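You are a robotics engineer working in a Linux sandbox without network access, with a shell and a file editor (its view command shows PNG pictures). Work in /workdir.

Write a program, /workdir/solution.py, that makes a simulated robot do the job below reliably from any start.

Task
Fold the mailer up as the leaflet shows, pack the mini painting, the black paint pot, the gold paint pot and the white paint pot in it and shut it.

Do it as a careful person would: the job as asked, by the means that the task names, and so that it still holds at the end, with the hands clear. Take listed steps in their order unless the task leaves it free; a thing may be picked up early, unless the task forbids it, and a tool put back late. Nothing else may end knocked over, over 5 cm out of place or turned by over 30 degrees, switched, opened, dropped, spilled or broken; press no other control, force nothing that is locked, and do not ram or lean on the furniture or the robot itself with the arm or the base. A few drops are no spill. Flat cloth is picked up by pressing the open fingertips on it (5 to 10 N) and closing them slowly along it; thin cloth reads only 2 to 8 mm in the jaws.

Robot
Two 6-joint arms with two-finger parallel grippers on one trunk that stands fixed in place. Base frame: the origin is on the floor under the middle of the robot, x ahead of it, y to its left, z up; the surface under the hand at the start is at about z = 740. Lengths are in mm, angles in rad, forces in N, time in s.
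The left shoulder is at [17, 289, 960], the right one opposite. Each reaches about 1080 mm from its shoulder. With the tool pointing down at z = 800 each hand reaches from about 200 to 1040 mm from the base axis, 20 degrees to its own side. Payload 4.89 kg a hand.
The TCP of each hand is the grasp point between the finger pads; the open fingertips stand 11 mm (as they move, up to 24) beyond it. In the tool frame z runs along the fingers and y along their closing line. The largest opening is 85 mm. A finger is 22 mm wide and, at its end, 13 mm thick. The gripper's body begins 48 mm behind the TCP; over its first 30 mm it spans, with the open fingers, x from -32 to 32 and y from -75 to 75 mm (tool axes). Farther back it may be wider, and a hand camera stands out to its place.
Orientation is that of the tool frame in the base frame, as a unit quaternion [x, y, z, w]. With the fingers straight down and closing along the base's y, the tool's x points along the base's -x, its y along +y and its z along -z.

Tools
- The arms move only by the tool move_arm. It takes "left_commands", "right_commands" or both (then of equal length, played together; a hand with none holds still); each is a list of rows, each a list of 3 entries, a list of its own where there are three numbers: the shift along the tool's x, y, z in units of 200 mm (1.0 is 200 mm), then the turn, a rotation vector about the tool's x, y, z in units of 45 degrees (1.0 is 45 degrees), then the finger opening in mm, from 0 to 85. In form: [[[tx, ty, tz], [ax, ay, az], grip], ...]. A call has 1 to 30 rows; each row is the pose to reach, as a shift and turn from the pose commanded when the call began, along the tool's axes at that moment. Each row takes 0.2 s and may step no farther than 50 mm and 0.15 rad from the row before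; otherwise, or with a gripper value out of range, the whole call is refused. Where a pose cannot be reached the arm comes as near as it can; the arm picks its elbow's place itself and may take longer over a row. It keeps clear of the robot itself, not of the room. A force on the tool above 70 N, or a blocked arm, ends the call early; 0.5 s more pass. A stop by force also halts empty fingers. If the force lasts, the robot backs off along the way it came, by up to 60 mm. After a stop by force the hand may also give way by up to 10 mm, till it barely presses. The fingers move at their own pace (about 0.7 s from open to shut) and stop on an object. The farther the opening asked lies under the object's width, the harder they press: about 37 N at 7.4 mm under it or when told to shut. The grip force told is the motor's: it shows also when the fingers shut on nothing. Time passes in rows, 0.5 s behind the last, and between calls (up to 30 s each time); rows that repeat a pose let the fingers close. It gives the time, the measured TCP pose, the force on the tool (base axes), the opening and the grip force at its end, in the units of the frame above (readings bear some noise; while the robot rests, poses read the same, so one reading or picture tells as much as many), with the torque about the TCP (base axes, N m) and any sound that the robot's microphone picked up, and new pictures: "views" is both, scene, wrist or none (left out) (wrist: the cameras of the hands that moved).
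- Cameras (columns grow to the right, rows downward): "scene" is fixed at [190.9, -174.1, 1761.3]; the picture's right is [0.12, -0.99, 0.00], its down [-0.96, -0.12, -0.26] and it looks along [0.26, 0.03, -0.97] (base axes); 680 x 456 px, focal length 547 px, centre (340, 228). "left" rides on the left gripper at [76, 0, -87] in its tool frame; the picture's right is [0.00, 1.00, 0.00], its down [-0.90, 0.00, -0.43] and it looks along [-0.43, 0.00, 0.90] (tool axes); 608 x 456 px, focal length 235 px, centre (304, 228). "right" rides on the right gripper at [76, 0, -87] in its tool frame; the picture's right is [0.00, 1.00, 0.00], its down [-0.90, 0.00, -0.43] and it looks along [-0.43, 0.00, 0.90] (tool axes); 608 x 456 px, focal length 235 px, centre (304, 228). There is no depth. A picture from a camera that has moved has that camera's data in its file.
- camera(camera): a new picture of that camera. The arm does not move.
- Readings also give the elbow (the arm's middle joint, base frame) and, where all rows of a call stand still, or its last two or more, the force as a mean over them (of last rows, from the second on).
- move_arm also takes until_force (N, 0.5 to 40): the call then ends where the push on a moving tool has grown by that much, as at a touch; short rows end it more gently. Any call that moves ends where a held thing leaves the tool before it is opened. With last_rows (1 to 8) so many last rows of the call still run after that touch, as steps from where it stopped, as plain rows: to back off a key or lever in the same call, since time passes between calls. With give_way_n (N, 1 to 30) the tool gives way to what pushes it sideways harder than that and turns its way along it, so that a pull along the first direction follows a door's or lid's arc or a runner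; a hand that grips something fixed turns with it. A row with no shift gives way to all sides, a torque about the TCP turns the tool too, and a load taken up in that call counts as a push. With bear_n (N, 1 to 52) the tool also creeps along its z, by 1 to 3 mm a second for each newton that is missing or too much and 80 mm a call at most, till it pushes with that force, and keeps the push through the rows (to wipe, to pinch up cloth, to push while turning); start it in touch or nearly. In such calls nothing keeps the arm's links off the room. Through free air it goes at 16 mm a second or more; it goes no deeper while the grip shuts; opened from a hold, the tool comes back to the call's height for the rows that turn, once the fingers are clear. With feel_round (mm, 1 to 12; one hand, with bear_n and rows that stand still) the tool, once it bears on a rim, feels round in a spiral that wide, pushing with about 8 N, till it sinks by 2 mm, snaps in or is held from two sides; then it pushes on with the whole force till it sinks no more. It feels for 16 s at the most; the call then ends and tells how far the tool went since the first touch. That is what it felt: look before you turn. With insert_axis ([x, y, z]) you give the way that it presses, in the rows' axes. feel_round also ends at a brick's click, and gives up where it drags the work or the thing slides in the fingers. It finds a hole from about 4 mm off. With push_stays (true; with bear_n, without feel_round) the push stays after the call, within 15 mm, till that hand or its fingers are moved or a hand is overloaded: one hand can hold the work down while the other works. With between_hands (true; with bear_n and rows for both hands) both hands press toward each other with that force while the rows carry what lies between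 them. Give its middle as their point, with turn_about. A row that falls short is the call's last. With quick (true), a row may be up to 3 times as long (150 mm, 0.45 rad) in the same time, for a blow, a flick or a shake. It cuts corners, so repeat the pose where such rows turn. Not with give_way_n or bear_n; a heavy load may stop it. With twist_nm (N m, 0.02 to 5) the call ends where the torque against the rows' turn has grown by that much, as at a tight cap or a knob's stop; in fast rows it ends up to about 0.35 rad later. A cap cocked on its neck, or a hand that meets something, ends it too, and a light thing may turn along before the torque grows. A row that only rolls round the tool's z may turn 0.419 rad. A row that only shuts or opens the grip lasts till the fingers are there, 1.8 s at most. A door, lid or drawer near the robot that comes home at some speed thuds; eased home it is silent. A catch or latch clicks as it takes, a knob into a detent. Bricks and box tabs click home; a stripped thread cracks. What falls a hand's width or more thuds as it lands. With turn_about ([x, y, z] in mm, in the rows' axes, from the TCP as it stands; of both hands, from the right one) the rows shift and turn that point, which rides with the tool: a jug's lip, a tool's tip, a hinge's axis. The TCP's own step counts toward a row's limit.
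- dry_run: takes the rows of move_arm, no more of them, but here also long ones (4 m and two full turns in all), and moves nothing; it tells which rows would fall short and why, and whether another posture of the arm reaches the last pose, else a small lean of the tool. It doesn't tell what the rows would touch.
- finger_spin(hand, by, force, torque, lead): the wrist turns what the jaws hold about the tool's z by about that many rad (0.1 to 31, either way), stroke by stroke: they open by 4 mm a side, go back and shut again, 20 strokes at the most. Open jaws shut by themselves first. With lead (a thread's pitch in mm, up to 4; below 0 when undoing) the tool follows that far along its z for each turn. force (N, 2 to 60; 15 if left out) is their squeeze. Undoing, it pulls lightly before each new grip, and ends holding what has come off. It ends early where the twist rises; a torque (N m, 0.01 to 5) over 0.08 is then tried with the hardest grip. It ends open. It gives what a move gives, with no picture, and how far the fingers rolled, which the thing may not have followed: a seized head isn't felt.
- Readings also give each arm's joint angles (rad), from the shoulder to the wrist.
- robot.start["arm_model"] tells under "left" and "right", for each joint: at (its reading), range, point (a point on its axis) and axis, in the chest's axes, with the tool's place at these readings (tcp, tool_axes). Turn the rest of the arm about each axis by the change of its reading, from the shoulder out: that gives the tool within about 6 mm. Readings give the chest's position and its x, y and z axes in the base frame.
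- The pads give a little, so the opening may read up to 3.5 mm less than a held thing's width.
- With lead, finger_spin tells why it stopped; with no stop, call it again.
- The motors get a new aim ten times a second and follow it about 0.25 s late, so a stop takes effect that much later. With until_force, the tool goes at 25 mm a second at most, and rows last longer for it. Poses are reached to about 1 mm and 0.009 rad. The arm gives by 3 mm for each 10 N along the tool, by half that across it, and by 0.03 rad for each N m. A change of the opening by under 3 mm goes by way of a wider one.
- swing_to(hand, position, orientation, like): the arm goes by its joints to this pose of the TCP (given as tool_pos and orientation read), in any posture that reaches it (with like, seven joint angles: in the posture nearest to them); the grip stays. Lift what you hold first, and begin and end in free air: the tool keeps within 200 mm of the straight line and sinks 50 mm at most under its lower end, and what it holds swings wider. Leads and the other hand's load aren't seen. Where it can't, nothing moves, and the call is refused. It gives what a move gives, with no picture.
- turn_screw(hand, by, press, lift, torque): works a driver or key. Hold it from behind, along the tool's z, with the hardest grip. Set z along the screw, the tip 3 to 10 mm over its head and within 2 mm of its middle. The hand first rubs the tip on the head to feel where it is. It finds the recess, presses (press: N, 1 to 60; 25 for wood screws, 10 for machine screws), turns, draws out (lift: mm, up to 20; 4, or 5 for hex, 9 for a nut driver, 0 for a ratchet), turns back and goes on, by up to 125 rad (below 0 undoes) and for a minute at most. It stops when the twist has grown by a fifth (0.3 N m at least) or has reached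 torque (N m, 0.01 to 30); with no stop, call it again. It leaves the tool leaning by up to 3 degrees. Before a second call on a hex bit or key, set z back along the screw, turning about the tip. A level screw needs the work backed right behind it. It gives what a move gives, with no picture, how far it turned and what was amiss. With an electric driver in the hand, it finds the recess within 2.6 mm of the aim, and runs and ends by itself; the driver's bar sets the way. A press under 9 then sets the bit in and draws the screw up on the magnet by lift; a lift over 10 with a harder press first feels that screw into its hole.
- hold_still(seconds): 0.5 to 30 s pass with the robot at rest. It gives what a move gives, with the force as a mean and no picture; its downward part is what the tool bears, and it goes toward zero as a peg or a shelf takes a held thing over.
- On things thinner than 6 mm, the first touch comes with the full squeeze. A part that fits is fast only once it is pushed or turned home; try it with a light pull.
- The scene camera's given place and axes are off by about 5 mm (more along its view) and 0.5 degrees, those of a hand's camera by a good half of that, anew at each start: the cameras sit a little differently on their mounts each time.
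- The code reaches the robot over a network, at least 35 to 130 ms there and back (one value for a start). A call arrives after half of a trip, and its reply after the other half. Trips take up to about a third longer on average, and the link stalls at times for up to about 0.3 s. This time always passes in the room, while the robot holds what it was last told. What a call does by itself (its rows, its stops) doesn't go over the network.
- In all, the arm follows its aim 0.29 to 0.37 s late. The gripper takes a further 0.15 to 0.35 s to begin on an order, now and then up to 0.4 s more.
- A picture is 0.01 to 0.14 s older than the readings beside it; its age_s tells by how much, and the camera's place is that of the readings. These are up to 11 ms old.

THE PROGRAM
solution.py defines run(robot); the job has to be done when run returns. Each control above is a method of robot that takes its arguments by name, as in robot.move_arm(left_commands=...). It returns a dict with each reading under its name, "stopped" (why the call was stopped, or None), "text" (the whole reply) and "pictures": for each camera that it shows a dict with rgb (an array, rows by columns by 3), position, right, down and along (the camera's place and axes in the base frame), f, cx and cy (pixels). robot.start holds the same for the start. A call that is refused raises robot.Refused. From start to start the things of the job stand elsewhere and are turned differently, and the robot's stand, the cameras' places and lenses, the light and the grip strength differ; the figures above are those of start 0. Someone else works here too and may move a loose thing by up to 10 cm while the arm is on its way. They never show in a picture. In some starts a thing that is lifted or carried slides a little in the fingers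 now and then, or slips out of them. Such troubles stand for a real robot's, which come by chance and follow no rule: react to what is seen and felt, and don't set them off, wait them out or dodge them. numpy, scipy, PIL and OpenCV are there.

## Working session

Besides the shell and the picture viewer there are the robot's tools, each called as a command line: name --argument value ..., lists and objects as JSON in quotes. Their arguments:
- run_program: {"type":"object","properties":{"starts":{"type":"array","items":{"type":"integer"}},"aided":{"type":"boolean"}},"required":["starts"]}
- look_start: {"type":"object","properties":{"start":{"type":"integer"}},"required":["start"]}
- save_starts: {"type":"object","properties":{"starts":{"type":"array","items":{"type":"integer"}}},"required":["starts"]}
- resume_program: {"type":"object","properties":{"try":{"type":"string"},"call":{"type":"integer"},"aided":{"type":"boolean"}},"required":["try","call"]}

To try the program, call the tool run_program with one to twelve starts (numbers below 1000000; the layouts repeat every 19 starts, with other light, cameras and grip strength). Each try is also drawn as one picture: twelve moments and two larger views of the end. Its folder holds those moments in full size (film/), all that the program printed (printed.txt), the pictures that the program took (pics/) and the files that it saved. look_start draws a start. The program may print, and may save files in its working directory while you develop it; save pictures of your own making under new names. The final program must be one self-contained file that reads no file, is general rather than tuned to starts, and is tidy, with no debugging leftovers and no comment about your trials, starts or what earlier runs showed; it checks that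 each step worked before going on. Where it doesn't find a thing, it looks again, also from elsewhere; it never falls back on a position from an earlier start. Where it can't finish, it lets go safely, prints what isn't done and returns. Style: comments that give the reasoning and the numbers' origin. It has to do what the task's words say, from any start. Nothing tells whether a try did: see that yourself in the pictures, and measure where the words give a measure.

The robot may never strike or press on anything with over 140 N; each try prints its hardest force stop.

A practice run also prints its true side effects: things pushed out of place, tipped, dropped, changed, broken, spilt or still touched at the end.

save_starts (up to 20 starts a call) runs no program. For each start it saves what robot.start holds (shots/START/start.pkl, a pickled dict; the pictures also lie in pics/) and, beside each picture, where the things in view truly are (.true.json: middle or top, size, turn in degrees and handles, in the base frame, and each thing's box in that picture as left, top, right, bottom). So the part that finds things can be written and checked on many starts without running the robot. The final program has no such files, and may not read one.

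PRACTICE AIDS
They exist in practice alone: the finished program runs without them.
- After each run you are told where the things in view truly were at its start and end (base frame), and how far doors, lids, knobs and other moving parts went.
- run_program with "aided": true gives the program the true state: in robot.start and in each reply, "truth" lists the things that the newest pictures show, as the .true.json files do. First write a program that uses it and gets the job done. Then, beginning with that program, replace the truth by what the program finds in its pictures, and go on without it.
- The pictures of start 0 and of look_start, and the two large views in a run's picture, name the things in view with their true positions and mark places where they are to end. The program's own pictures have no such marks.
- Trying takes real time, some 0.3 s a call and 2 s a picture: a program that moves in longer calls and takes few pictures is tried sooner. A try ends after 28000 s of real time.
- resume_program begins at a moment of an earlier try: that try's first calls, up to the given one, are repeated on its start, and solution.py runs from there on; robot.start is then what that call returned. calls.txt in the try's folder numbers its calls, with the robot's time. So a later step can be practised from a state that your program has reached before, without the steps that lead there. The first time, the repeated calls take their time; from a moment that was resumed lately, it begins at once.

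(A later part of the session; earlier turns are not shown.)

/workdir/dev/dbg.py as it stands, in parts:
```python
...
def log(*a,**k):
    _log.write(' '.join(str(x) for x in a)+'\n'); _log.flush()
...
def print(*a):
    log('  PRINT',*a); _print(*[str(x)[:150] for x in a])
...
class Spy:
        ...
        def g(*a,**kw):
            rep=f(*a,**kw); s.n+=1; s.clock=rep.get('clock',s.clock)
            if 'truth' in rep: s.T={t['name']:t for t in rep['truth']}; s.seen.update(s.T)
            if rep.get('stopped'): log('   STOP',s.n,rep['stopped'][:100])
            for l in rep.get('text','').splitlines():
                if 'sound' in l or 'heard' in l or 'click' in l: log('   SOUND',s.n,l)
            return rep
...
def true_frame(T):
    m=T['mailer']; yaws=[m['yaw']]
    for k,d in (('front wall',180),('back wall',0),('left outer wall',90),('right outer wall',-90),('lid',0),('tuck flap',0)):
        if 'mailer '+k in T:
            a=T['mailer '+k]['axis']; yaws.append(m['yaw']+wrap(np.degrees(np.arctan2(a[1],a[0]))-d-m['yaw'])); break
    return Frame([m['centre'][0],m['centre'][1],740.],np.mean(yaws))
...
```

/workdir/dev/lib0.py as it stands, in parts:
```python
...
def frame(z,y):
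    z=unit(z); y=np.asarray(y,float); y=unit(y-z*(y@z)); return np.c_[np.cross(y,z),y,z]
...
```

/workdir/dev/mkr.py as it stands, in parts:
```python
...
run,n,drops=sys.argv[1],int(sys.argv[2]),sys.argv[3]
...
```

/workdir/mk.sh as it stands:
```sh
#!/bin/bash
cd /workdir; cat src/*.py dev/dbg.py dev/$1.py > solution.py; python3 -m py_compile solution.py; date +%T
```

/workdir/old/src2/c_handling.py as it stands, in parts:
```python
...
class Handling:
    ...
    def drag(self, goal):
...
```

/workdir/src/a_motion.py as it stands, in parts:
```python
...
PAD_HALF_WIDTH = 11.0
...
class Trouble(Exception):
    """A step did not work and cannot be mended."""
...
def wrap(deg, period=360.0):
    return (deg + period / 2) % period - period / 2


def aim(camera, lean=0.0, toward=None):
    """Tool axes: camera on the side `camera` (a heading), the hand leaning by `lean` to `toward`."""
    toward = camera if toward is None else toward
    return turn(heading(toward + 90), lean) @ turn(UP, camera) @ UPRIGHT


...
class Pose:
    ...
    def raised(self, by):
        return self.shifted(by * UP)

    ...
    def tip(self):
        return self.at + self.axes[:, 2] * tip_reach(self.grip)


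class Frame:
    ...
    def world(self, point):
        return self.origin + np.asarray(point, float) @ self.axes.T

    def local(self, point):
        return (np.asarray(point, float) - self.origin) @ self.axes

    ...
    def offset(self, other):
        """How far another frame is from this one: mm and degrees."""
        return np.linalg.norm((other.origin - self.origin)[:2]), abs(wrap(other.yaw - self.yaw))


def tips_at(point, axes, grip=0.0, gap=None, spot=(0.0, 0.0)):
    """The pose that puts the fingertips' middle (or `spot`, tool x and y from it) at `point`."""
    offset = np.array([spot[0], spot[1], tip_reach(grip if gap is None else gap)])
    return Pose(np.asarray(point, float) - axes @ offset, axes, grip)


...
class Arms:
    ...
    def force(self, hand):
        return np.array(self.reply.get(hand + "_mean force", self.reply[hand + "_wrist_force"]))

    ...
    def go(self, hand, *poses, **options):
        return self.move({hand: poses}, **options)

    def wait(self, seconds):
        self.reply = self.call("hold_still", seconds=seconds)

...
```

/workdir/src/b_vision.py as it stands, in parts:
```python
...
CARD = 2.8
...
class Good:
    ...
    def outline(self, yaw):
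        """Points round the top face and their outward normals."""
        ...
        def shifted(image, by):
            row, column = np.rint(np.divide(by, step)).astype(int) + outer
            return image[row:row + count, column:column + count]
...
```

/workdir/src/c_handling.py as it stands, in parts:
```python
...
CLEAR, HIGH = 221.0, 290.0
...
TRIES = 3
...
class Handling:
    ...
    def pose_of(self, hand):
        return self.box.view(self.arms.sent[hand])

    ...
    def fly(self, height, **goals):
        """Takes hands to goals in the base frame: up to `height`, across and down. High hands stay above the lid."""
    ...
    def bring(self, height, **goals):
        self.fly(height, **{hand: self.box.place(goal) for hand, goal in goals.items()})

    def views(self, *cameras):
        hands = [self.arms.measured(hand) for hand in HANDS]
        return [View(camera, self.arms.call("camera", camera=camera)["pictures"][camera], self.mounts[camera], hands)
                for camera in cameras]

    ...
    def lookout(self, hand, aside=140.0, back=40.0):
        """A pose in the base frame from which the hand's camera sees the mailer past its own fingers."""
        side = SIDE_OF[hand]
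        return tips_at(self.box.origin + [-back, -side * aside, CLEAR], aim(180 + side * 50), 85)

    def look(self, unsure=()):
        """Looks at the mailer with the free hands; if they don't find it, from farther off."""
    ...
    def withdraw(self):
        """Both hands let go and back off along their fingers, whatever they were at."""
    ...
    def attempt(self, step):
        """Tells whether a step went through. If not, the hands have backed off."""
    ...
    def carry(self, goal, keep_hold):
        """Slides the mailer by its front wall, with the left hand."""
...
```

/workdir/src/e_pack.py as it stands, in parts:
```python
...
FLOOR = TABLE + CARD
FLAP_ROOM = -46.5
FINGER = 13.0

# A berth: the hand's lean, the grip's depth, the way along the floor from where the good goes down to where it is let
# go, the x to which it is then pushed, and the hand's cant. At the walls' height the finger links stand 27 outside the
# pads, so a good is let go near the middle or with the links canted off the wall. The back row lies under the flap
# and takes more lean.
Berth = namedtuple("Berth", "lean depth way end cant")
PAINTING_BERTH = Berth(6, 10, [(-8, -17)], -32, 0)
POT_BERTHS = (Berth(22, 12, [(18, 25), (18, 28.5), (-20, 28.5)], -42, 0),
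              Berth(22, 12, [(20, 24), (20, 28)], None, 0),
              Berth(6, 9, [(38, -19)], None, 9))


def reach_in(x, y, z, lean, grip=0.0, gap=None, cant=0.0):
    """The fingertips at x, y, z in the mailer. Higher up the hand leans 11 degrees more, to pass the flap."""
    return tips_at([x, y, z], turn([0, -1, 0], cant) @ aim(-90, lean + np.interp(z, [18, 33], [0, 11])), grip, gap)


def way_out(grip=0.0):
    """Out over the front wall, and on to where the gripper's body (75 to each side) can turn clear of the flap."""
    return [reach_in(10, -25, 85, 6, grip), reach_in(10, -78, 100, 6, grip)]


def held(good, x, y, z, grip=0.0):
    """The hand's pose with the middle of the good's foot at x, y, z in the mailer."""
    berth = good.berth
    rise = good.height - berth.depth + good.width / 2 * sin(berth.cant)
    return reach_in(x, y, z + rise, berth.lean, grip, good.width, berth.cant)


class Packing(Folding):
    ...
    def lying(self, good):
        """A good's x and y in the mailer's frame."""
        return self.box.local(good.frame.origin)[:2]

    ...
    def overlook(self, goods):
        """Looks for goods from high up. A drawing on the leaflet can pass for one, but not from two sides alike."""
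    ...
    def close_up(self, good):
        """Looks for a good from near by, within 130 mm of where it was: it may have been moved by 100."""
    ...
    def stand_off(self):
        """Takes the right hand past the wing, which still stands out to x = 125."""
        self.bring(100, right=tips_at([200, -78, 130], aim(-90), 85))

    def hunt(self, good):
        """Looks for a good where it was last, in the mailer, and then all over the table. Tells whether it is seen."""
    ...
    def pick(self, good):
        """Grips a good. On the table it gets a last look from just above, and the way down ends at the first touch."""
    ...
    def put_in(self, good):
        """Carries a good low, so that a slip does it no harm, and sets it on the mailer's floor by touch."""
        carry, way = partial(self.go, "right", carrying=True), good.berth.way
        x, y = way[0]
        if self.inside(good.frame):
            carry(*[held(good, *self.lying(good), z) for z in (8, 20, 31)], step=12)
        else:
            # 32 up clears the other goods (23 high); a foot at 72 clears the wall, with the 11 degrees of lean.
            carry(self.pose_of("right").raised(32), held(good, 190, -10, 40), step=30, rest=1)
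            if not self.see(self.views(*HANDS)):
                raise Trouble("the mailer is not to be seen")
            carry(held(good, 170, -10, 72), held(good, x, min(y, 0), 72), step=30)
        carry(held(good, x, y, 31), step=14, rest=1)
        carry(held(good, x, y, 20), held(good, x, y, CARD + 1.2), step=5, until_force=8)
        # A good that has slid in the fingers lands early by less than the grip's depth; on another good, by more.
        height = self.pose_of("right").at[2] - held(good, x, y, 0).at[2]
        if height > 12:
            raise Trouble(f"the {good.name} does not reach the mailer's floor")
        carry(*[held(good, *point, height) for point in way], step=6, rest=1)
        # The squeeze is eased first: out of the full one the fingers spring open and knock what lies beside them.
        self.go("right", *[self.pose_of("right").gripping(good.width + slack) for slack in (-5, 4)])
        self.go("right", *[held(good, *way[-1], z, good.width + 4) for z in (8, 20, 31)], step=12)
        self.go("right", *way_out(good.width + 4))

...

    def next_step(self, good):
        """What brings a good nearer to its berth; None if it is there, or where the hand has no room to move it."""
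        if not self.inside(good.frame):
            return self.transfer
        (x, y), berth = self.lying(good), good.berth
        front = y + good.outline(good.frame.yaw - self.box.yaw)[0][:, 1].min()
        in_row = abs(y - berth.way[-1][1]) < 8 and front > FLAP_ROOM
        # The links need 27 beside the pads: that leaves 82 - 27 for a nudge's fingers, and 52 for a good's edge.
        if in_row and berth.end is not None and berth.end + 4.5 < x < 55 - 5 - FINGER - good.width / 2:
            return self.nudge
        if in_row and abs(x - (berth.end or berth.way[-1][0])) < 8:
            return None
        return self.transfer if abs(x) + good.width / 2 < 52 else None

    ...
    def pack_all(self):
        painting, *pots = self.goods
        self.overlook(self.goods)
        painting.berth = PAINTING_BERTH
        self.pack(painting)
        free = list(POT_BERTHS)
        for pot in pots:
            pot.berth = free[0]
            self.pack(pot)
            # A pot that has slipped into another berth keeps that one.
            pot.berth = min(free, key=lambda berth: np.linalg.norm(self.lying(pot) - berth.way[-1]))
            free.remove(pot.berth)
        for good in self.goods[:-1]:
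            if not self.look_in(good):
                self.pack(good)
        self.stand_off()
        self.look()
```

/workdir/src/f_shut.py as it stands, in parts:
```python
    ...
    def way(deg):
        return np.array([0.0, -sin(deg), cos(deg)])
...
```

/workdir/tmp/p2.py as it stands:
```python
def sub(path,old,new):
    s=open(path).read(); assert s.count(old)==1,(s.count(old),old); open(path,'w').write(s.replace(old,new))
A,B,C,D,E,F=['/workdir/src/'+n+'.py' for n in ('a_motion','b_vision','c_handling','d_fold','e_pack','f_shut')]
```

```bash
cd /workdir && for s in 116 120 123; do echo "== $s"; grep -v MERIT runs/054_start$s/log.txt | grep -B5 -A1 "PRINT Setback" | cut -c1-160; done; echo; grep -v MERIT runs/054_start115/log.txt | grep -B16 -A32 "PRINT Setback: the inner" | cut -c1-190
```

```text
== 116
  SPOT 32 blac pick [535.3 -11.3   6. ] err[-2.6  0.5  0. ] 
494s #235 pick:1350  | r[535 -12  20] g58.1
496s #236 pick:1352  | r[535 -11  17] g39.2
   STOP 237 stopped in row 15 (right hand): the held thing left the tool; the commanded pose is now the measured
500s #237 put_in:1365 blac@[261  -7  12]-88t0 | r[189 -10  50] g0.1
  PRINT Setback: stopped in row 15 (right hand): the held thing left the tool; the commanded pose is now the measured one.
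502s #238 withdraw:838  | r[189 -42 121] g0.1
== 120
484s #236 pick:1352  | r[418 -38  17] g39.4
487s #237 put_in:1365 blac@[190 -11  53]-129t11 | r[191 -10  53] g39.4
  SEE 33 put_in:1366<transfer True [0.76]  err[0.4 0.6] -0.2 rt:101/86 lt:97/83 
   STOP 240 stopped in row 8 (right hand): the held thing left the tool; the commanded pose is now the measured 
489s #240 put_in:1368 blac@[175  19  12]-125t0 | r[75 -3 82] g0.0
  PRINT Setback: stopped in row 8 (right hand): the held thing left the tool; the commanded pose is now the measured one.
490s #241 withdraw:838  | r[ 76 -35 153] g0.0
== 123
  SPOT 27 mini pick [539.6 -14.7   6. ] -39 err[-0.8  0.5  0. ] 2 
438s #205 pick:1350  | r[539 -16  18] g85.1
440s #206 pick:1352 mini@[538 -17  15]-129t0 | r[539 -16  13] g70.0
   STOP 207 stopped in row 15 (right hand): the held thing left the tool; the commanded pose is now the measured
444s #207 put_in:1365 mini@[279 -15   8]-169t0 | r[189  -7  40] g0.1
  PRINT Setback: stopped in row 15 (right hand): the held thing left the tool; the commanded pose is now the measured one.
446s #208 withdraw:838  | r[189 -24 117] g0.1
--
  STEP transfer blac
517s #247 pick:1345  | r[428  10  74] g58.0
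  SPOT 35 blac pick [429.8  10.    6. ] err[-1.8  2.   0. ] 
   STOP 249 stopped in row 12 (right hand): the force on the tool changed by as much as was asked; the commanded
520s #249 pick:1350 blac@[481  13  18]-139t0 | r[430   9  26] g58.0
  PRINT Setback: the fingers landed on something beside the black paint pot.
522s #250 withdraw:838  | r[425 -12 102] g58.0

315s #141 lift_side:1138 F=86 lo=13 lt=7 li=6 ro=1 mail@[501 337 742]-90t0 | l[-197  -20   16] g0.1 | r[ 56 -53  25] g3.1 F[1 1 2]
319s #142 lift_side:1140 lo=87 | l[-102  -20   99] g0.1
320s #143 lift_side:1141 lt=1 li=1 | l[-216  -18   83] g0.1
324s #144 look:783 B=87 | l[-141  -41  220] g85.1
  SEE 19 look:784<repeat True [0.92] lo~42 err[1.1 0.2] 0.3 
  STEP roll_in -1
326s #147 roll_in:1150 F=89 mail@[501 340 741]-90t0 | r[ 56 -52  24] g2.7 F[ 0 -2  5]
329s #148 roll_in:1157  | l[-240  -14   49] g43.5
332s #149 roll_in:1158 lo=90 lt=5 li=4 | l[-122  -14  101] g43.1
334s #150 roll_in:1159 lt=80 li=11 | l[-71 -15  59] g43.1
337s #151 roll_in:1160 lfe=96 lbe=95 lt=98 li=38 | l[-72  -4  20] g43.9 F[-2  1  2]
339s #152 roll_in:1163 li=50 | l[-77  -3  18] g33.5 F[-3 -1  2]
341s #153 roll_in:1163 lfe=91 lbe=90 lt=95 li=66 | l[-83  -3  17] g23.7 F[-2 -1  1]
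343s #154 roll_in:1163 lt=85 li=80 | l[-85  -3  17] g20.4 F[ 1 -2  6]
344s #155 roll_in:1163 lt=77 li=93 | l[-87  -3  17] g16.8 F[ 3 -3 14]
346s #156 roll_in:1164 lt=74 li=96 | l[-87  -3  17] g16.2 F[ 0 -2 14]
  PRINT Setback: the inner wall did not come down beside the outer one.
348s #157 withdraw:836 lt=79 li=100 | l[-87  -3  18] g30.3 F[-2  0  0]
350s #158 withdraw:838  | l[-87 -15  92] g30.3
351s #159 withdraw:836  | r[ 55 -51  24] g29.9
353s #160 withdraw:838  | r[ 72 -53 101] g29.9
356s #161 look:783  | l[-140  -39  221] g85.1 | r[141 -41 221] g84.7
  SEE 20 look:784<repeat True [0.83]  err[ 1.  -1.2] 0.4 lfe:100/89 lbe:100/90 lo:54/90 lt:54/80 li:54/100 
  STEP roll_in -1
359s #164 steady:940  | l[-242  -39  220] g85.1
362s #165 arrive:799  | r[126 -72 100] g36.0
  SEE 21 glance<steady True [0.84]  err[ 1.  -1.2] 0.4 
363s #168 arrive:801  | r[126 -72 100] g36.0
365s #169 steady:946  | r[ 70 -51  72] g36.0
366s #170 steady:947  | r[ 55 -51  23] g36.0
368s #171 steady:948 mail@[503 340 742]-89t0 | r[ 55 -51  22] g3.0
369s #172 roll_in:1150  | r[ 56 -52  22] g3.0
   SOUND 173 heard: click
372s #173 roll_in:1157  | l[-239  -13   51] g43.0
375s #174 roll_in:1158  | l[-121  -15  100] g43.0
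377s #175 roll_in:1159  | l[-72 -13  59] g43.0
380s #176 roll_in:1160  | l[-72  -2  19] g43.0
381s #177 roll_in:1163  | l[-76  -2  16] g32.5
383s #178 roll_in:1163 lt=81 li=99 | l[-82  -2  16] g21.8
385s #179 roll_in:1163  | l[-85  -2  15] g13.9
387s #180 roll_in:1163  | l[-88  -2  12] g10.7
388s #181 roll_in:1164 mail@[502 338 742]-89t0 | l[-87  -3  12] g9.3 F[-3  0  0]
  STEP lift_side 1
390s #182 let_go:826  | r[ 56 -52  24] g30.0
391s #183 let_go:827  | r[ 72 -55  82] g30.0
394s #184 look:783  | r[140 -42 221] g85.2
  SEE 22 look:784<steady True [0.89]  err[ 0.9 -1.3] -0.4 
398s #187 lift_side:1134  | r[230 -21   8] g0.1
400s #188 lift_side:1135 mail@[502 339 753]-89t7 | l[-91  -3  12] g9.3
```

```bash
cd /workdir && cat dev/mkr.py; cat dev/r1.py | cut -c1-220
```

```text
"""python3 dev/mkr.py run shot 'drops' -> dev/r1.py"""
import sys,pickle,re,numpy as np
run,n,drops=sys.argv[1],int(sys.argv[2]),sys.argv[3]
d=pickle.load(open(f'/workdir/runs/{run}/shot{n:03d}.pkl','rb')); edge=float(re.search(r'EDGE (\S+)',open(f'/workdir/runs/{run}/log.txt').read()).group(1))
body=sys.argv[4] if len(sys.argv)>4 else 'job.look(); job.pack_all(); job.close()'
open('/workdir/dev/r1.py','w').write(f'''
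DROPS={drops}
_put0=Packing.put_in
def _put(self,good):
    plan=DROPS.get(good.name[:4])
    if not plan or self.inside(good.frame): return _put0(self,good)
    p=plan.pop(0); self.go("right",self.pose_of("right").raised(32),step=30)
    if p!='lift':
        self.go("right",held(good,190,-10,40),step=30)
        if p[2]>45: self.go("right",held(good,170,-10,72),step=30)
        self.go("right",held(good,*p),step=30)
    self.arms.grip("right",good.width+10); self.arms.wait(1); self.arms.grip("right",0)
    raise Trouble("INJECTED DROP")
Packing.put_in=_put
def run(robot):
    job=Shutting(robot); job.mounts={{k:np.array(v) for k,v in { {k:v.tolist() for k,v in d['mounts'].items()} }.items()}}
    job.box=Frame({d['box'][0].tolist()},{float(d['box'][1])}); job.folds={ {k:float(v) for k,v in d['folds'].items()} }; job.choose_places({edge})
    job.arms.clicks=2
    try:
        {body}; print("DONE")
    except (Trouble,robot.Refused) as t:
        job.withdraw(); print("Not done",t)
''')

DROPS={'mini':[(0,-5,72)],'blac':[(25,0,72)],'gold':[(50,0,72)]}
_put0=Packing.put_in
def _put(self,good):
    plan=DROPS.get(good.name[:4])
    if not plan or self.inside(good.frame): return _put0(self,good)
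    p=plan.pop(0); self.go("right",self.pose_of("right").raised(32),step=30)
    if p!='lift':
        self.go("right",held(good,190,-10,40),step=30)
        if p[2]>45: self.go("right",held(good,170,-10,72),step=30)
        self.go("right",held(good,*p),step=30)
    self.arms.grip("right",good.width+10); self.arms.wait(1); self.arms.grip("right",0)
    raise Trouble("INJECTED DROP")
Packing.put_in=_put
def run(robot):
    job=Shutting(robot); job.mounts={k:np.array(v) for k,v in {'left': [1.7449900038717743, -2.415945265064244, 1.5497851930190878, 0.13013622953515308, 0.020194169823262033, -0.15787956309402268], 'right': [-3.571040304
    job.box=Frame([504.4070607746371, 331.2003402650358, 740.0],-91.03740250293987); job.folds={'front': 88.66389026330278, 'back': 84.22274279737402, 'lid': 4.433512154645767, 'flap': 52.68432032999249, ('front ear', 1)
    job.arms.clicks=2
    try:
        job.look(); job.pack_all(); job.close(); print("DONE")
    except (Trouble,robot.Refused) as t:
        job.withdraw(); print("Not done",t)
```

```bash
cd /workdir && grep -A3 -E "stand_off|SEE.*pack_all|SEE.*seat_tabs|SEE 2[2-4]" runs/050_start109/log.txt | grep -E "SEE|stand_off|look:|overlook:" | cut -c1-120 | tail -22
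```

```text
  SEE 22 glance<seat_tabs True [0.82]  err[ 1.7 -0.8] 0.6 lt:90/81 
  SEE 23 look:784<repeat True [0.9] ro~88 lo~89 err[0.7 0.3] 0.1 
416s #196 overlook:1271 B=83 | r[465 -77 289] g85.1
488s #231 stand_off:1307  | r[200 -78 131] g84.9
548s #261 stand_off:1307  | r[200 -78 129] g84.6
589s #283 stand_off:1307  | r[200 -78 130] g84.9
627s #305 stand_off:1307  | r[199 -78 130] g85.3
  SEE 44 look_in:1298<pack_all True [0.91]  err[0.6 1.4] -0.1 
  SEE 45 look_in:1298<pack_all True [0.92]  err[0.7 1.4] -0.0 
  SEE 46 look_in:1298<pack_all True [0.91]  err[0.8 1.3] -0.0 
642s #315 stand_off:1307  | r[200 -78 130] g85.3
646s #316 look:783  | l[-139  -36  221] g84.9 | r[139 -42 221] g85.3
  SEE 47 look:784<pack_all True [0.92]  err[1.  0.8] -0.0 
  SEE 48 glance<fold_wing True [0.76]  err[1.  0.8] -0.0 
```

```bash
cd /workdir && python3 dev/mkr.py 050_start109 47 "{}" "drags(job)" && cat >> dev/r1.py <<'E'
def drags(job):
    def show(tag):
        job.go("right",*way_out()); job.bring(100,right=tips_at([-20,-78,100],aim(35),85)); job.views("right"); T=job.robot.T; X=true_frame(T) if 'mailer' in T else job.box
        print(tag, job.box.offset(X)[0].round(1), ' '.join(f"{n[:4]}{X.local(t['centre']).round()[:2]}{t['yaw']:.0f}t{t['tilt']}" for n,t in T.items() if 'paint' in n))
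        return {n[:4]:job.box.local(t['centre']) for n,t in T.items() if 'paint' in n}
    job.fly(CLEAR,left=job.lookout("left",220)); job.bring(100,right=way_out()[1]); P=show('start')
    for name,h,by,N in (('whit',23,(14,0),4),('whit',23,(-14,0),4),('gold',23,(20,-3),4),('gold',23,(-20,3),8),('mini',17,(8,0),4)):
        x,y=P[name][:2]
        def at(x,y,z): return reach_in(x,y,z,np.interp(y,[-17,28],[6,22])-np.interp(z,[18,33],[0,11])*(z<30))
        job.go("right",*way_out()[::-1],at(x,y,40),rest=2)
        job.go("right",at(x,y,CARD+h-3),step=5,until_force=N)
        p=job.pose_of("right"); z=p.tip[2]; job.arms.wait(0.5); f0=job.force("right")
        job.go("right",p.shifted([*by,-1]),step=4,rest=2); f=job.force("right")
        job.go("right",p.shifted([*by,14]),step=8)
        P=show(f"{name}{by} z{z:.0f} F{f0.round()}{f.round()}")
E
./mk.sh r1
```

```text
18:24:03
```

resume_program --try "050_start109" --call 318 --aided true

```text
start 109: the program ran to its end; ended at 751 s after 50 calls; force stops 0; side effects: none; picture: runs/055_start109/film.png
truly, at the start (base frame, mm): mailer middle [460.0, 235.0, 741.0], turned -98.0 degrees; mini painting middle [484.0, -221.0, 754.0], turned -65.0 degrees; mailer inside top [464.0, 234.0, 743.0], turned -98.0 degrees; black paint pot middle [394.0, -153.0, 758.0], turned -77.0 degrees; gold paint pot middle [467.0, -126.0, 758.0], turned -68.0 degrees; white paint pot middle [540.0, -98.0, 758.0], turned -59.0 degrees; mailer leaflet middle [774.0, -95.0, 873.0], turned -88.0 degrees; mailer left lid wing middle [630.0, 310.0, 741.0], turned to 0.0 degrees (shut 90.0, open 0.0); mailer tuck flap middle [688.0, 201.0, 741.0], turned to -0.0 degrees (shut 90.0, open 0.0); mailer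 lid middle [615.0, 212.0, 741.0], turned to -0.0 degrees (shut 90.0, open 0.0); small goods board middle [487.0, -172.0, 743.0], turned -69.0 degrees; mailer left back ear middle [553.0, 332.0, 741.0], turned to 0.0 degrees (shut 90.0, open 0.0); mailer back wall middle [538.0, 223.0, 741.0], turned to -0.0 degrees (shut 90.0, open 0.0); mailer right lid wing middle [601.0, 114.0, 741.0], turned to 0.0 degrees (shut 90.0, open 0.0); mailer left outer wall middle [477.0, 352.0, 741.0], turned to -0.0 degrees (shut 90.0, open 0.0); mailer left wall top middle [482.0, 383.0, 741.0], turned to -0.0 degrees (shut 90.0, open 0.0)
truly, at the end (base frame, mm): mailer middle [507.0, 333.0, 741.0], turned -89.0 degrees; mini painting middle [486.0, 359.0, 751.0], turned 2.0 degrees; mailer inside top [511.0, 334.0, 743.0], turned -89.0 degrees; black paint pot middle [530.0, 376.0, 755.0], turned -77.0 degrees; gold paint pot middle [529.0, 315.0, 755.0], turned -67.0 degrees; white paint pot middle [485.0, 290.0, 755.0], turned -56.0 degrees; mailer front wall middle [455.0, 332.0, 769.0], turned to 88.2 degrees (shut 90.0, open 0.0); mailer left front ear middle [475.0, 420.0, 768.0], turned to 89.4 degrees (shut 90.0, open 0.0); mailer left wall top middle [505.0, 421.0, 797.0], turned to 81.8 degrees (shut 90.0, open 0.0); mailer left inner wall middle [505.0, 417.0, 771.0], turned to 97.3 degrees (shut 90.0, open 0.0); mailer left outer wall middle [505.0, 424.0, 769.0], turned to 89.5 degrees (shut 90.0, open 0.0); mailer tuck flap middle [546.0, 334.0, 912.0], turned to 48.8 degrees (shut 90.0, open 0.0); mailer lid middle [564.0, 335.0, 846.0], turned to 5.7 degrees (shut 90.0, open 0.0); mailer right front ear middle [480.0, 245.0, 768.0], turned to 89.4 degrees (shut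 90.0, open 0.0); mailer right wall top middle [510.0, 246.0, 797.0], turned to 87.6 degrees (shut 90.0, open 0.0); mailer left back ear middle [537.0, 422.0, 770.0], turned to 89.4 degrees (shut 90.0, open 0.0)
truly, parts that move: mailer left lid wing turns from 90 (shut) to 0 (open) degrees: 0 at the start, 0 to 1.3 on the way, 1.2 at the end; mailer tuck flap turns from 90 (shut) to 0 (open) degrees: -0 at the start, -0 to 48.8 on the way, 48.8 at the end; mailer lid turns from 90 (shut) to 0 (open) degrees: -0 at the start, -0 to 5.7 on the way, 5.7 at the end; mailer left back ear turns from 90 (shut) to 0 (open) degrees: 0 at the start, 0 to 89.4 on the way, 89.4 at the end; mailer back wall turns from 90 (shut) to 0 (open) degrees: -0 at the start, -0 to 84.4 on the way, 84.4 at the end; mailer right lid wing turns from 90 (shut) to 0 (open) degrees: 0 at the start, 0 to 0.3 on the way, 0.3 at the end; mailer left outer wall turns from 90 (shut) to 0 (open) degrees: -0 at the start, -0 to 89.5 on the way, 89.5 at the end; mailer left wall top turns from 90 (shut) to 0 (open) degrees: -0 at the start, -0 to 81.8 on the way, 81.8 at the end
start 4.2 mini[-31. -22.]1t0 blac[-42.  24.]-78t0 gold[19. 23.]-68t0 whit[ 40. -25.]-56t0
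whit(14, 0) z28 F[ 0. -0.  1.][-1.  0.  3.] 4.6 mini[-32. -21.]2t0 blac[-43.  24.]-77t0 gold[18. 24.]-67t0 whit[ 45. -23.]-56t0
whit(-14, 0) z28 F[0. 0. 1.][0. 0. 1.] 4.6 mini[-32. -21.]2t0 blac[-43.  24.]-77t0 gold[18. 24.]-67t0 whit[ 43. -23.]-56t0
gold(20, -3) z31 F[0. 0. 1.][-2. -0.  4.] 4.6 mini[-32. -21.]2t0 blac[-43.  24.]-77t0 gold[36. 18.]-67t0 whit[ 43. -23.]-56t0
gold(-20, 3) z30 F[0. 0. 1.][ 1. -0.  3.] 4.6 mini[-32. -21.]2t0 blac[-43.  24.]-77t0 gold[18. 22.]-67t0 whit[ 43. -23.]-56t0
mini(8, 0) z21 F[-0. -0.  0.][-1. -0.  4.] 4.6 mini[-26. -21.]2t0 blac[-43.  24.]-77t0 gold[18. 22.]-67t0 whit[ 43. -23.]-56t0
DONE
```

```bash
cd /workdir && python3 - <<'E'
exec(open('/workdir/tmp/p2.py').read())
P='src/e_pack.py'
sub(P,'''FLAP_ROOM = -46.5
FINGER = 13.0
''','''FINGER = 13.0
FRONT_ROW, BACK_ROW = -17.0, 28.5
# How far a good may stick out of its row: in front, that is where the flap's room begins.
PLAY = 4.5
# At the walls' height the finger links stand 27 outside the pads, so the pads keep within x = +-55.
PAD_ROOM = 55.0
''')
sub(P,'''# go, the x to which it is then pushed, and the hand's cant. At the walls' height the finger links stand 27 outside the
# pads, so a good is let go near the middle or with the links canted off the wall. The back row lies under the flap
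# and takes more lean.
''','''# go, the x to which it is then pushed, and the hand's cant. A good is let go near the middle, or with the links canted
# off the wall. The back row lies under the flap and takes more lean.
''')
sub(P,'''PAINTING_BERTH = Berth(6, 10, [(-8, -17)], -32, 0)
POT_BERTHS = (Berth(22, 12, [(18, 25), (18, 28.5), (-20, 28.5)], -42, 0),
              Berth(22, 12, [(20, 24), (20, 28)], None, 0),
              Berth(6, 9, [(38, -19)], None, 9))
''','''PAINTING_BERTH = Berth(6, 10, [(-8, FRONT_ROW)], -32, 0)
POT_BERTHS = (Berth(22, 12, [(26, 24), (18, BACK_ROW), (-20, BACK_ROW)], -42, 0),
              Berth(22, 12, [(26, 24), (20, BACK_ROW)], None, 0),
              Berth(6, 9, [(38, FRONT_ROW - 2)], None, 9))
''')
sub(P,'''        """Carries a good low, so that a slip does it no harm, and sets it on the mailer's floor by touch."""''',
'''        """Carries a good low and over free floor, so that a slip does no harm, and sets it down by touch."""''')
sub(P,'''            carry(held(good, 170, -10, 72), held(good, x, min(y, 0), 72), step=30)
''','''            carry(*[held(good, *point, 72) for point in ((170, FRONT_ROW), (40, FRONT_ROW), (x, min(y, 0)))], step=30)
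''')
s=open(P).read()
a=s.index('    def next_step(self, good):'); b=s.index('        for good in self.goods[:-1]:')
s=s[:a]+'''    def drag(self, good):
        """Slides a good that has fallen in to its row and along that, by its top: the pads grip better than card."""
        (x, y), (goal_x, goal_y), top = self.lying(good), good.berth.way[-1], CARD + good.height

        def at(x, y, z):
            """The fingertips' lowest edge 4 before the middle, which keeps their other edge off the back wall."""
            lean = np.interp(y, [FRONT_ROW, BACK_ROW], [17, 33])
            return tips_at([np.clip(x, -PAD_ROOM, PAD_ROOM), y - 4, z], aim(-90, lean), spot=(PAD_HALF_WIDTH, 0.0))
        self.go("right", *way_out()[::-1], at(x, y, top + 12), rest=2)
        # 2.5 mm of the arm's give is about 7 N.
        if self.go("right", at(x, y, top - 2.5), step=5, until_force=15):
            raise Trouble(f"the {good.name} does not stand on the mailer's floor")
        self.go("right", at(x, goal_y, top - 2.5), at(goal_x, goal_y, top - 2.5), step=5, rest=2)
        self.go("right", at(goal_x, goal_y, top + 12), *way_out())

    def next_step(self, good):
        """What brings a good nearer to its berth; None if it is there."""
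        if not self.inside(good.frame):
            return self.transfer
        (x, y), berth, half = self.lying(good), good.berth, good.width / 2
        across = y + good.outline(good.frame.yaw - self.box.yaw)[0][:, 1] - berth.way[-1][1]
        in_row = np.abs(across).max() < good.size[0] / 2 + PLAY
        if in_row and berth.end is not None and berth.end + PLAY < x < PAD_ROOM - 5 - FINGER - half:
            return self.nudge
        if in_row and abs(x - (berth.end or berth.way[-1][0])) < 8:
            return None
        # Only a grip turns the painting straight.
        return self.transfer if not good.round and abs(x) + half + 3 < PAD_ROOM else self.drag

    def pack(self, good, berths):
        """Looks where a good is and brings it a step on, until it is seen in the first of the berths.

        One that has slipped and fallen in takes the first berth of the row that is nearest.
        """
        for _ in range(3 * TRIES):
            self.fly(CLEAR, left=self.lookout("left", 220))
            seen, inside = self.hunt(good), self.inside(good.frame)
            good.berth = min(berths, key=lambda berth: inside and abs(berth.way[-1][1] - self.lying(good)[1]))
            if not seen:
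                print(f"The {good.name} is not to be seen" + (", and was last in the mailer." if inside else "."))
                break
            step = self.next_step(good)
            if step is None:
                break
            if not self.attempt(partial(step, good)):
                self.look()
        if not self.inside(good.frame):
            raise Trouble(f"the {good.name} is not packed")
        self.stand_off()

    def pack_all(self):
        painting, *pots = self.goods
        self.overlook(self.goods)
        self.pack(painting, [PAINTING_BERTH])
        free = list(POT_BERTHS)
        for pot in pots:
            self.pack(pot, free)
            free.remove(pot.berth)
'''+s[b:]
s=s.replace('                self.pack(good)\n','                self.pack(good, [good.berth])\n')
open(P,'w').write(s)
E
tail -32 src/e_pack.py; awk 'length>120{print FILENAME": "FNR": "length}' src/*.py; python3 tmp/unused.py; grep -E "SEE 23" -B3 -A3 runs/050_start109/log.txt | cut -c1-100; grep -n "pack\b\|next_step\|Berth\|berth" dev/mock.py | head
```

```text
        One that has slipped and fallen in takes the first berth of the row that is nearest.
        """
        for _ in range(3 * TRIES):
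            self.fly(CLEAR, left=self.lookout("left", 220))
            seen, inside = self.hunt(good), self.inside(good.frame)
            good.berth = min(berths, key=lambda berth: inside and abs(berth.way[-1][1] - self.lying(good)[1]))
            if not seen:
                print(f"The {good.name} is not to be seen" + (", and was last in the mailer." if inside else "."))
                break
            step = self.next_step(good)
            if step is None:
                break
            if not self.attempt(partial(step, good)):
                self.look()
        if not self.inside(good.frame):
            raise Trouble(f"the {good.name} is not packed")
        self.stand_off()

    def pack_all(self):
        painting, *pots = self.goods
        self.overlook(self.goods)
        self.pack(painting, [PAINTING_BERTH])
        free = list(POT_BERTHS)
        for pot in pots:
            self.pack(pot, free)
            free.remove(pot.berth)
        for good in self.goods[:-1]:
            if not self.look_in(good):
                self.pack(good, [good.berth])
        self.stand_off()
        self.look()
unused run 1581
407s #191 seat_tabs:1182 lt=86 li=93 rt=86 ri=94 | l[-85   6  59] g0.3 F[ 1  0 18] | r[85  6 59] g0.
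408s #192 seat_tabs:1183  | l[-88   5  90] g0.3 | r[85  6 88] g0.0
412s #193 look:783 Lid=4 | l[-140  -38  221] g84.9 | r[139 -41 222] g85.1
  SEE 23 look:784<repeat True [0.9] ro~88 lo~89 err[0.7 0.3] 0.1 
416s #196 overlook:1271 B=83 | r[465 -77 289] g85.1
  SPOT 24 mini overlook none 
  SPOT 24 blac overlook [ 487.2 -113.9    6. ] err[5.4 0.  0. ] 
111:    def nudge(s,b): super().nudge(b); b.frame=Frame(s.box.world([b.berth.end,b.berth.way[-1][1],CARD]),0)
```

```bash
cd /workdir && sed -i 's/held(good,170,-10,72)/held(good,170,-17,72)/' dev/mkr.py && python3 dev/mkr.py 050_start109 23 "{'mini':[(38,-17,72)],'blac':[(27,6,62)],'gold':[(56,-17,72)]}" && ./mk.sh r1 && python3 dev/mock.py 0 6 11 2>&1 | tail -3
cat > dev/tr.sh <<'E'
#!/bin/bash
d=$(ls -d /workdir/runs/* | tail -1); grep -E "STEP|SPOT|PRINT|drag:|STOP|@" $d/log.txt | grep -v -E "overlook|close_up|SPOT.* pick|fold_wing|tuck_flap|stand_off" | sed 's/stopped in row/row/; s/; the commanded.*//' | cut -c1-${1:-130}
E
chmod +x dev/tr.sh
```

```text
18:29:25
0 [550. 280.] [500. 335.] 672s 
```

resume_program --try "050_start109" --call 195 --aided true

```text
start 109: the program ran to its end; ended at 867 s after 246 calls; force stops 0; side effects: none; picture: runs/056_start109/film.png
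truly, at the start (base frame, mm): mailer middle [460.0, 235.0, 741.0], turned -98.0 degrees; mini painting middle [484.0, -221.0, 754.0], turned -65.0 degrees; mailer inside top [464.0, 234.0, 743.0], turned -98.0 degrees; black paint pot middle [394.0, -153.0, 758.0], turned -77.0 degrees; gold paint pot middle [467.0, -126.0, 758.0], turned -68.0 degrees; white paint pot middle [540.0, -98.0, 758.0], turned -59.0 degrees; mailer leaflet middle [774.0, -95.0, 873.0], turned -88.0 degrees; mailer left lid wing middle [630.0, 310.0, 741.0], turned to 0.0 degrees (shut 90.0, open 0.0); mailer tuck flap middle [688.0, 201.0, 741.0], turned to -0.0 degrees (shut 90.0, open 0.0); mailer lid middle [615.0, 212.0, 741.0], turned to -0.0 degrees (shut 90.0, open 0.0); small goods board middle [487.0, -172.0, 743.0], turned -69.0 degrees; mailer left back ear middle [553.0, 332.0, 741.0], turned to 0.0 degrees (shut 90.0, open 0.0); mailer back wall middle [538.0, 223.0, 741.0], turned to -0.0 degrees (shut 90.0, open 0.0); mailer right lid wing middle [601.0, 114.0, 741.0], turned to 0.0 degrees (shut 90.0, open 0.0); mailer left outer wall middle [477.0, 352.0, 741.0], turned to -0.0 degrees (shut 90.0, open 0.0); mailer left wall top middle [482.0, 383.0, 741.0], turned to -0.0 degrees (shut 90.0, open 0.0)
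truly, at the end (base frame, mm): mailer left wall top middle [511.0, 425.0, 797.0], turned to 81.8 degrees (shut 90.0, open 0.0); mailer right wall top middle [512.0, 250.0, 796.0], turned to 91.8 degrees (shut 90.0, open 0.0); mailer left lid wing middle [512.0, 417.0, 774.0], turned to 90.9 degrees (shut 90.0, open 0.0); mailer right lid wing middle [513.0, 259.0, 774.0], turned to 91.8 degrees (shut 90.0, open 0.0); mailer left outer wall middle [511.0, 429.0, 769.0], turned to 89.5 degrees (shut 90.0, open 0.0); mailer right outer wall middle [512.0, 246.0, 769.0], turned to 89.5 degrees (shut 90.0, open 0.0); mailer left inner wall middle [511.0, 421.0, 771.0], turned to 97.3 degrees (shut 90.0, open 0.0); mailer right inner wall middle [512.0, 254.0, 770.0], turned to 87.4 degrees (shut 90.0, open 0.0); mailer lid middle [512.0, 338.0, 794.0], turned to 91.3 degrees (shut 90.0, open 0.0); mailer front wall middle [460.0, 337.0, 769.0], turned to 89.0 degrees (shut 90.0, open 0.0); mailer tuck flap middle [463.0, 337.0, 768.0], turned to 88.3 degrees (shut 90.0, open 0.0); mailer back wall middle [562.0, 338.0, 769.0], turned to 91.4 degrees (shut 90.0, open 0.0); small goods board middle [487.0, -172.0, 743.0], turned -69.0 degrees; mailer leaflet middle [774.0, -95.0, 873.0], turned -88.0 degrees
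truly, parts that move: mailer left lid wing turns from 90 (shut) to 0 (open) degrees: 0 at the start, 0 to 155.5 on the way, 90.9 at the end; mailer tuck flap turns from 90 (shut) to 0 (open) degrees: -0 at the start, -0 to 116.6 on the way, 88.3 at the end; mailer lid turns from 90 (shut) to 0 (open) degrees: -0 at the start, -0 to 91.3 on the way, 91.3 at the end; mailer left back ear turns from 90 (shut) to 0 (open) degrees: 0 at the start, -28.4 to 165.7 on the way, 89.4 at the end; mailer back wall turns from 90 (shut) to 0 (open) degrees: -0 at the start, -0.1 to 148.4 on the way, 91.4 at the end; mailer right lid wing turns from 90 (shut) to 0 (open) degrees: 0 at the start, 0 to 156.3 on the way, 91.8 at the end; mailer left outer wall turns from 90 (shut) to 0 (open) degrees: -0 at the start, -0.2 to 90.8 on the way, 89.5 at the end; mailer left wall top turns from 90 (shut) to 0 (open) degrees: -0 at the start, -0 to 97.8 on the way, 81.8 at the end
Setback: INJECTED DROP.
Setback: INJECTED DROP.
Setback: INJECTED DROP.
DONE
```

```bash
cd /workdir && dev/tr.sh
```

```text
414s #1 look:783 Lid=6 T=49 lfe=89 rfe=89 lo=90 lt=82 li=97 rt=88 mail@[509 338 741]-90t0 mini@[559 -28  14]-65t0 blac@[ 490 -117 
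  STEP transfer mini
445s #17 _put:1732 mini@[558 -29  45]-65t0 | r[560 -30  47] g70.1
448s #18 _put:1734 rbe=89 ro=89 ri=92 mini@[191 -10  47]0t11 | r[192 -10  49] g70.1
449s #19 _put:1735 mini@[170 -17  77]0t11 | r[171 -17  79] g70.1
451s #20 _put:1736 mini@[ 39 -18  76]0t11 | r[ 40 -18  78] g70.1
453s #21 _put:1737 mini@[ 39 -17  11]0t0 | r[ 40 -18  81] g80.2
  PRINT Setback: INJECTED DROP.
  SPOT 7 mini look_in [ 39.9 -17.2   2.8] -89 err[ 0.8 -0.1 -0.2] 1 
  STEP drag mini
473s #32 drag:1418  | r[ 42 -10  34] g0.0
474s #33 drag:1420  | r[41 -9 23] g0.0 F[ 2 -1  5]
478s #34 drag:1422 mini@[  5 -13  11]0t0 | r[ -6 -10  23] g0.0 F[ 4  0 10]
480s #35 drag:1423  | r[  9 -78  97] g0.0
  SPOT 8 mini look_in [  6.4 -12.5   2.8] -88 err[ 1.4 -0.8 -0.2] 2 
  STEP transfer mini
496s #42 pick:1355 mini@[  7 -12  11]0t0 | r[  8 -13   9] g69.9
497s #43 put_in:1365 mini@[  8 -12  39]0t11 | r[  9 -12  37] g69.9
499s #44 put_in:1372 mini@[ -7 -17  39]0t11 | r[ -6 -16  37] g69.9
501s #45 put_in:1373 mini@[ -7 -16  12]0t0 | r[ -7 -16  10] g69.9
  SPOT 9 mini look_in [ -6.1 -17.    2.8] 90 err[-0.2 -0.1 -0.2] 0 
  STEP nudge mini
523s #56 nudge:1407 mini@[-31 -16  11]0t0 | r[ 17 -16  10] g0.0
  SPOT 10 mini look_in [-29.6 -16.3   2.8] 90 err[ 0.5 -1.2 -0.2] 0 
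  STEP transfer blac
551s #70 _put:1732 blac@[ 491 -118   50]-78t0 | r[ 492 -118   50] g38.7
554s #71 _put:1734 blac@[190  -9  49]-77t11 | r[191  -8  50] g38.7
555s #72 _put:1735 blac@[171 -15  80]-77t11 | r[171 -15  81] g38.7
557s #73 _put:1736 blac@[28  7 69]-77t11 | r[28  8 70] g38.7
558s #74 _put:1737 blac@[27  8 15]-79t0 | r[28  7 71] g49.7
  PRINT Setback: INJECTED DROP.
  SPOT 14 blac look_in [27.6  8.3  2.8] err[ 1.  -0.2 -0.2] 
  STEP drag blac
578s #85 drag:1418  | r[29 14 41] g0.0
580s #86 drag:1420  | r[29 15 30] g0.0 F[ 2 -2  6]
583s #87 drag:1422 blac@[-19  28  15]-79t0 | r[-18  35  32] g0.0 F[2 0 6]
585s #88 drag:1423  | r[ 12 -76 100] g0.0
  SPOT 15 blac look_in [-18.8  28.1   2.8] err[ 0.8  0.5 -0.2] 
  STEP nudge blac
601s #95 nudge:1407 blac@[-39  29  15]-79t0 | r[-7 29 11] g0.2
  SPOT 16 blac look_in [-37.8  29.3   2.8] err[ 0.8 -0.4 -0.2] 
  STEP transfer gold
628s #108 pick:1355 gold@[467 -44  18]-69t0 | r[467 -45  19] g39.6
629s #109 _put:1732 gold@[467 -43  50]-69t0 | r[467 -44  51] g39.6
632s #110 _put:1734 gold@[190  -8  51]-68t11 | r[191  -8  52] g39.6
633s #111 _put:1735 gold@[170 -16  83]-68t11 | r[170 -16  84] g39.6
634s #112 _put:1736 gold@[ 56 -16  81]-68t11 | r[ 57 -17  82] g39.6
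636s #113 _put:1737 gold@[ 55 -18  15]-68t0 | r[ 57 -17  84] g50.1
  PRINT Setback: INJECTED DROP.
  SPOT 20 gold look_in [ 55.4 -17.9   2.8] err[ 1.5 -0.2 -0.2] 
  STEP drag gold
656s #124 drag:1418  | r[ 57 -10  41] g0.1
657s #125 drag:1420 rt=91 ri=89 | r[ 56 -10  31] g0.1 F[ 1 -3  9]
659s #126 drag:1422 gold@[ 46 -19  15]-68t0 | r[ 41 -11  29] g0.1 F[2 0 7]
661s #127 drag:1423  | r[ 13 -74 100] g0.1 F[-2  0  0]
  SPOT 21 gold look_in [ 45.9 -19.3   2.8] err[ 0.8  0.2 -0.2] 
  STEP transfer whit
686s #139 pick:1355 whit@[439  29  18]-59t0 | r[439  30  19] g39.0
689s #140 put_in:1368 whit@[192 -11  49]-59t11 | r[192 -11  51] g39.0
691s #143 put_in:1371 whit@[26 -2 81]-59t11 | r[26  0 83] g39.0
693s #144 put_in:1372 whit@[27 23 40]-59t11 | r[28 25 41] g39.0
695s #145 put_in:1373 whit@[25 22 15]-59t0 | r[28 24 16] g39.0 F[ 1 -1  4]
696s #146 put_in:1378 whit@[19 28 15]-58t0 | r[22 29 16] g39.0 F[0 0 3]
698s #147 put_in:1380 mail@[509 336 741]-90t0 mini@[-31 -16  11]0t0 gold@[ 45 -19  15]-68t0 | r[22 29 15] g43.7
  SPOT 25 whit look_in [19.6 27.4  2.8] err[ 0.3 -0.1 -0.2] 
  SPOT 26 mini look_in [-29.6 -16.3   2.8] 90 err[ 0.5 -1.2 -0.2] 0 
  SPOT 27 blac look_in [-39.3  29.7   2.8] err[ 1.4 -0.2 -0.2] 
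  SPOT 28 gold look_in [ 45.9 -18.7   2.8] err[ 1.4 -0.6 -0.2] 
  STEP shut
   STOP 230 row 2 (right hand): the held thing left the tool
  PRINT DONE
```

```bash
cd /workdir && python3 dev/mkr.py 050_start109 23 "{'mini':[(112,-17,72)],'blac':[(102,-17,72)],'gold':[(72,-17,72)]}" && ./mk.sh r1
```

```text
18:44:28
```

resume_program --try "050_start109" --call 195 --aided true

```text
start 109: the program ran to its end; ended at 510 s after 54 calls; force stops 0; side effects: none; picture: runs/057_start109/film.png
truly, at the start (base frame, mm): mailer middle [460.0, 235.0, 741.0], turned -98.0 degrees; mini painting middle [484.0, -221.0, 754.0], turned -65.0 degrees; mailer inside top [464.0, 234.0, 743.0], turned -98.0 degrees; black paint pot middle [394.0, -153.0, 758.0], turned -77.0 degrees; gold paint pot middle [467.0, -126.0, 758.0], turned -68.0 degrees; white paint pot middle [540.0, -98.0, 758.0], turned -59.0 degrees; mailer leaflet middle [774.0, -95.0, 873.0], turned -88.0 degrees; mailer left lid wing middle [630.0, 310.0, 741.0], turned to 0.0 degrees (shut 90.0, open 0.0); mailer tuck flap middle [688.0, 201.0, 741.0], turned to -0.0 degrees (shut 90.0, open 0.0); mailer lid middle [615.0, 212.0, 741.0], turned to -0.0 degrees (shut 90.0, open 0.0); small goods board middle [487.0, -172.0, 743.0], turned -69.0 degrees; mailer left back ear middle [553.0, 332.0, 741.0], turned to 0.0 degrees (shut 90.0, open 0.0); mailer back wall middle [538.0, 223.0, 741.0], turned to -0.0 degrees (shut 90.0, open 0.0); mailer right lid wing middle [601.0, 114.0, 741.0], turned to 0.0 degrees (shut 90.0, open 0.0); mailer left outer wall middle [477.0, 352.0, 741.0], turned to -0.0 degrees (shut 90.0, open 0.0); mailer left wall top middle [482.0, 383.0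, 741.0], turned to -0.0 degrees (shut 90.0, open 0.0)
truly, at the end (base frame, mm): mailer middle [509.0, 338.0, 741.0], turned -90.0 degrees; mini painting middle [427.0, 226.0, 765.0], turned -23.0 degrees; mailer inside top [513.0, 339.0, 743.0], turned -90.0 degrees; black paint pot middle [394.0, -153.0, 758.0], turned -77.0 degrees; gold paint pot middle [467.0, -126.0, 758.0], turned -68.0 degrees; white paint pot middle [540.0, -98.0, 758.0], turned -59.0 degrees; mailer left lid wing middle [564.0, 438.0, 847.0], turned to 1.3 degrees (shut 90.0, open 0.0); mailer left wall top middle [508.0, 426.0, 797.0], turned to 81.8 degrees (shut 90.0, open 0.0); mailer tuck flap middle [547.0, 339.0, 912.0], turned to 48.8 degrees (shut 90.0, open 0.0); mailer left outer wall middle [508.0, 430.0, 769.0], turned to 89.5 degrees (shut 90.0, open 0.0); mailer left inner wall middle [508.0, 422.0, 771.0], turned to 97.3 degrees (shut 90.0, open 0.0); mailer lid middle [565.0, 339.0, 846.0], turned to 5.8 degrees (shut 90.0, open 0.0); mailer leaflet middle [774.0, -95.0, 873.0], turned -88.0 degrees; mailer front wall middle [456.0, 338.0, 769.0], turned to 88.2 degrees (shut 90.0, open 0.0); small goods board middle [487.0, -172.0, 743.0], turned -69.0 degrees; mailer back wall middle [563.0, 339.0, 769.0], turned to 84.4 degrees (shut 90.0, open 0.0)
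truly, parts that move: mailer left lid wing turns from 90 (shut) to 0 (open) degrees: 0 at the start, 0 to 1.3 on the way, 1.3 at the end; mailer tuck flap turns from 90 (shut) to 0 (open) degrees: -0 at the start, -0 to 48.9 on the way, 48.8 at the end; mailer lid turns from 90 (shut) to 0 (open) degrees: -0 at the start, -0 to 5.8 on the way, 5.8 at the end; mailer left back ear turns from 90 (shut) to 0 (open) degrees: 0 at the start, 0 to 89.4 on the way, 89.4 at the end; mailer back wall turns from 90 (shut) to 0 (open) degrees: -0 at the start, -0 to 84.4 on the way, 84.4 at the end; mailer right lid wing turns from 90 (shut) to 0 (open) degrees: 0 at the start, 0 to 0.3 on the way, 0.3 at the end; mailer left outer wall turns from 90 (shut) to 0 (open) degrees: -0 at the start, -0 to 89.5 on the way, 89.5 at the end; mailer left wall top turns from 90 (shut) to 0 (open) degrees: -0 at the start, -0 to 81.8 on the way, 81.8 at the end
Setback: INJECTED DROP.
The mini painting is not to be seen.
Not done the mini painting is not packed
```

```bash
cd /workdir && dev/tr.sh | grep -v -E "_put:173[2-5]"
```

```text
414s #1 look:783 Lid=6 T=49 lo=90 lt=82 li=97 ro=89 rt=88 ri=92 mail@[509 338 741]-90t0 mini@[559 -28  14]-65t0 blac@[ 490 -117   
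  STEP transfer mini
449s #20 _put:1736 mini@[113 -18  77]0t11 | r[113 -17  79] g69.9
451s #21 _put:1737 mini@[112 -82  25]-23t90 | r[113 -18  82] g79.9
  PRINT Setback: INJECTED DROP.
  SPOT 9 mini look_in none 
  SPOT 10 mini look_in none 
  SPOT 11 mini look_in none 
  PRINT The mini painting is not to be seen.
  PRINT Not done the mini painting is not packed
```

```bash
cd /workdir && cat > dev/tumble_tail.py <<'E'
def tumbles(job,plan):
    job.look(); job.overlook(job.goods); job.fly(CLEAR,left=job.lookout("left",220))
    for name,x in plan:
        good=next(g for g in job.goods if g.name[:4]==name); good.berth=PAINTING_BERTH if name=='mini' else POT_BERTHS[0]
        job.close_up(good); job.pick(good); job.go("right",job.pose_of("right").raised(32),held(good,190,-10,40),held(good,170,-17,72),step=30)
        xs=[v for v in np.arange(x+90,x-61,-30) if v<170]
        job.go("right",*[held(good,v,-17,72,0 if v>x else good.width+3) for v in xs],step=31)
        job.withdraw()
        job.fly(CLEAR,right=tips_at(job.box.world([150,-30,200]),aim(180),85)); job.views("right","left","scene"); T=job.robot.T
        if good.name in T: t=T[good.name]; print(name,x,job.box.local(t['centre']).round(),round(wrap(t['yaw']-job.box.yaw)),'tilt',t['tilt'],'shot',job.robot.shots)
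        else: print(name,x,'hidden')
E
python3 dev/mkr.py 050_start109 23 "{}" "tumbles(job,[('whit',80),('gold',100),('blac',112),('mini',125)])" && cat dev/tumble_tail.py >> dev/r1.py && ./mk.sh r1
```

```text
18:48:00
```

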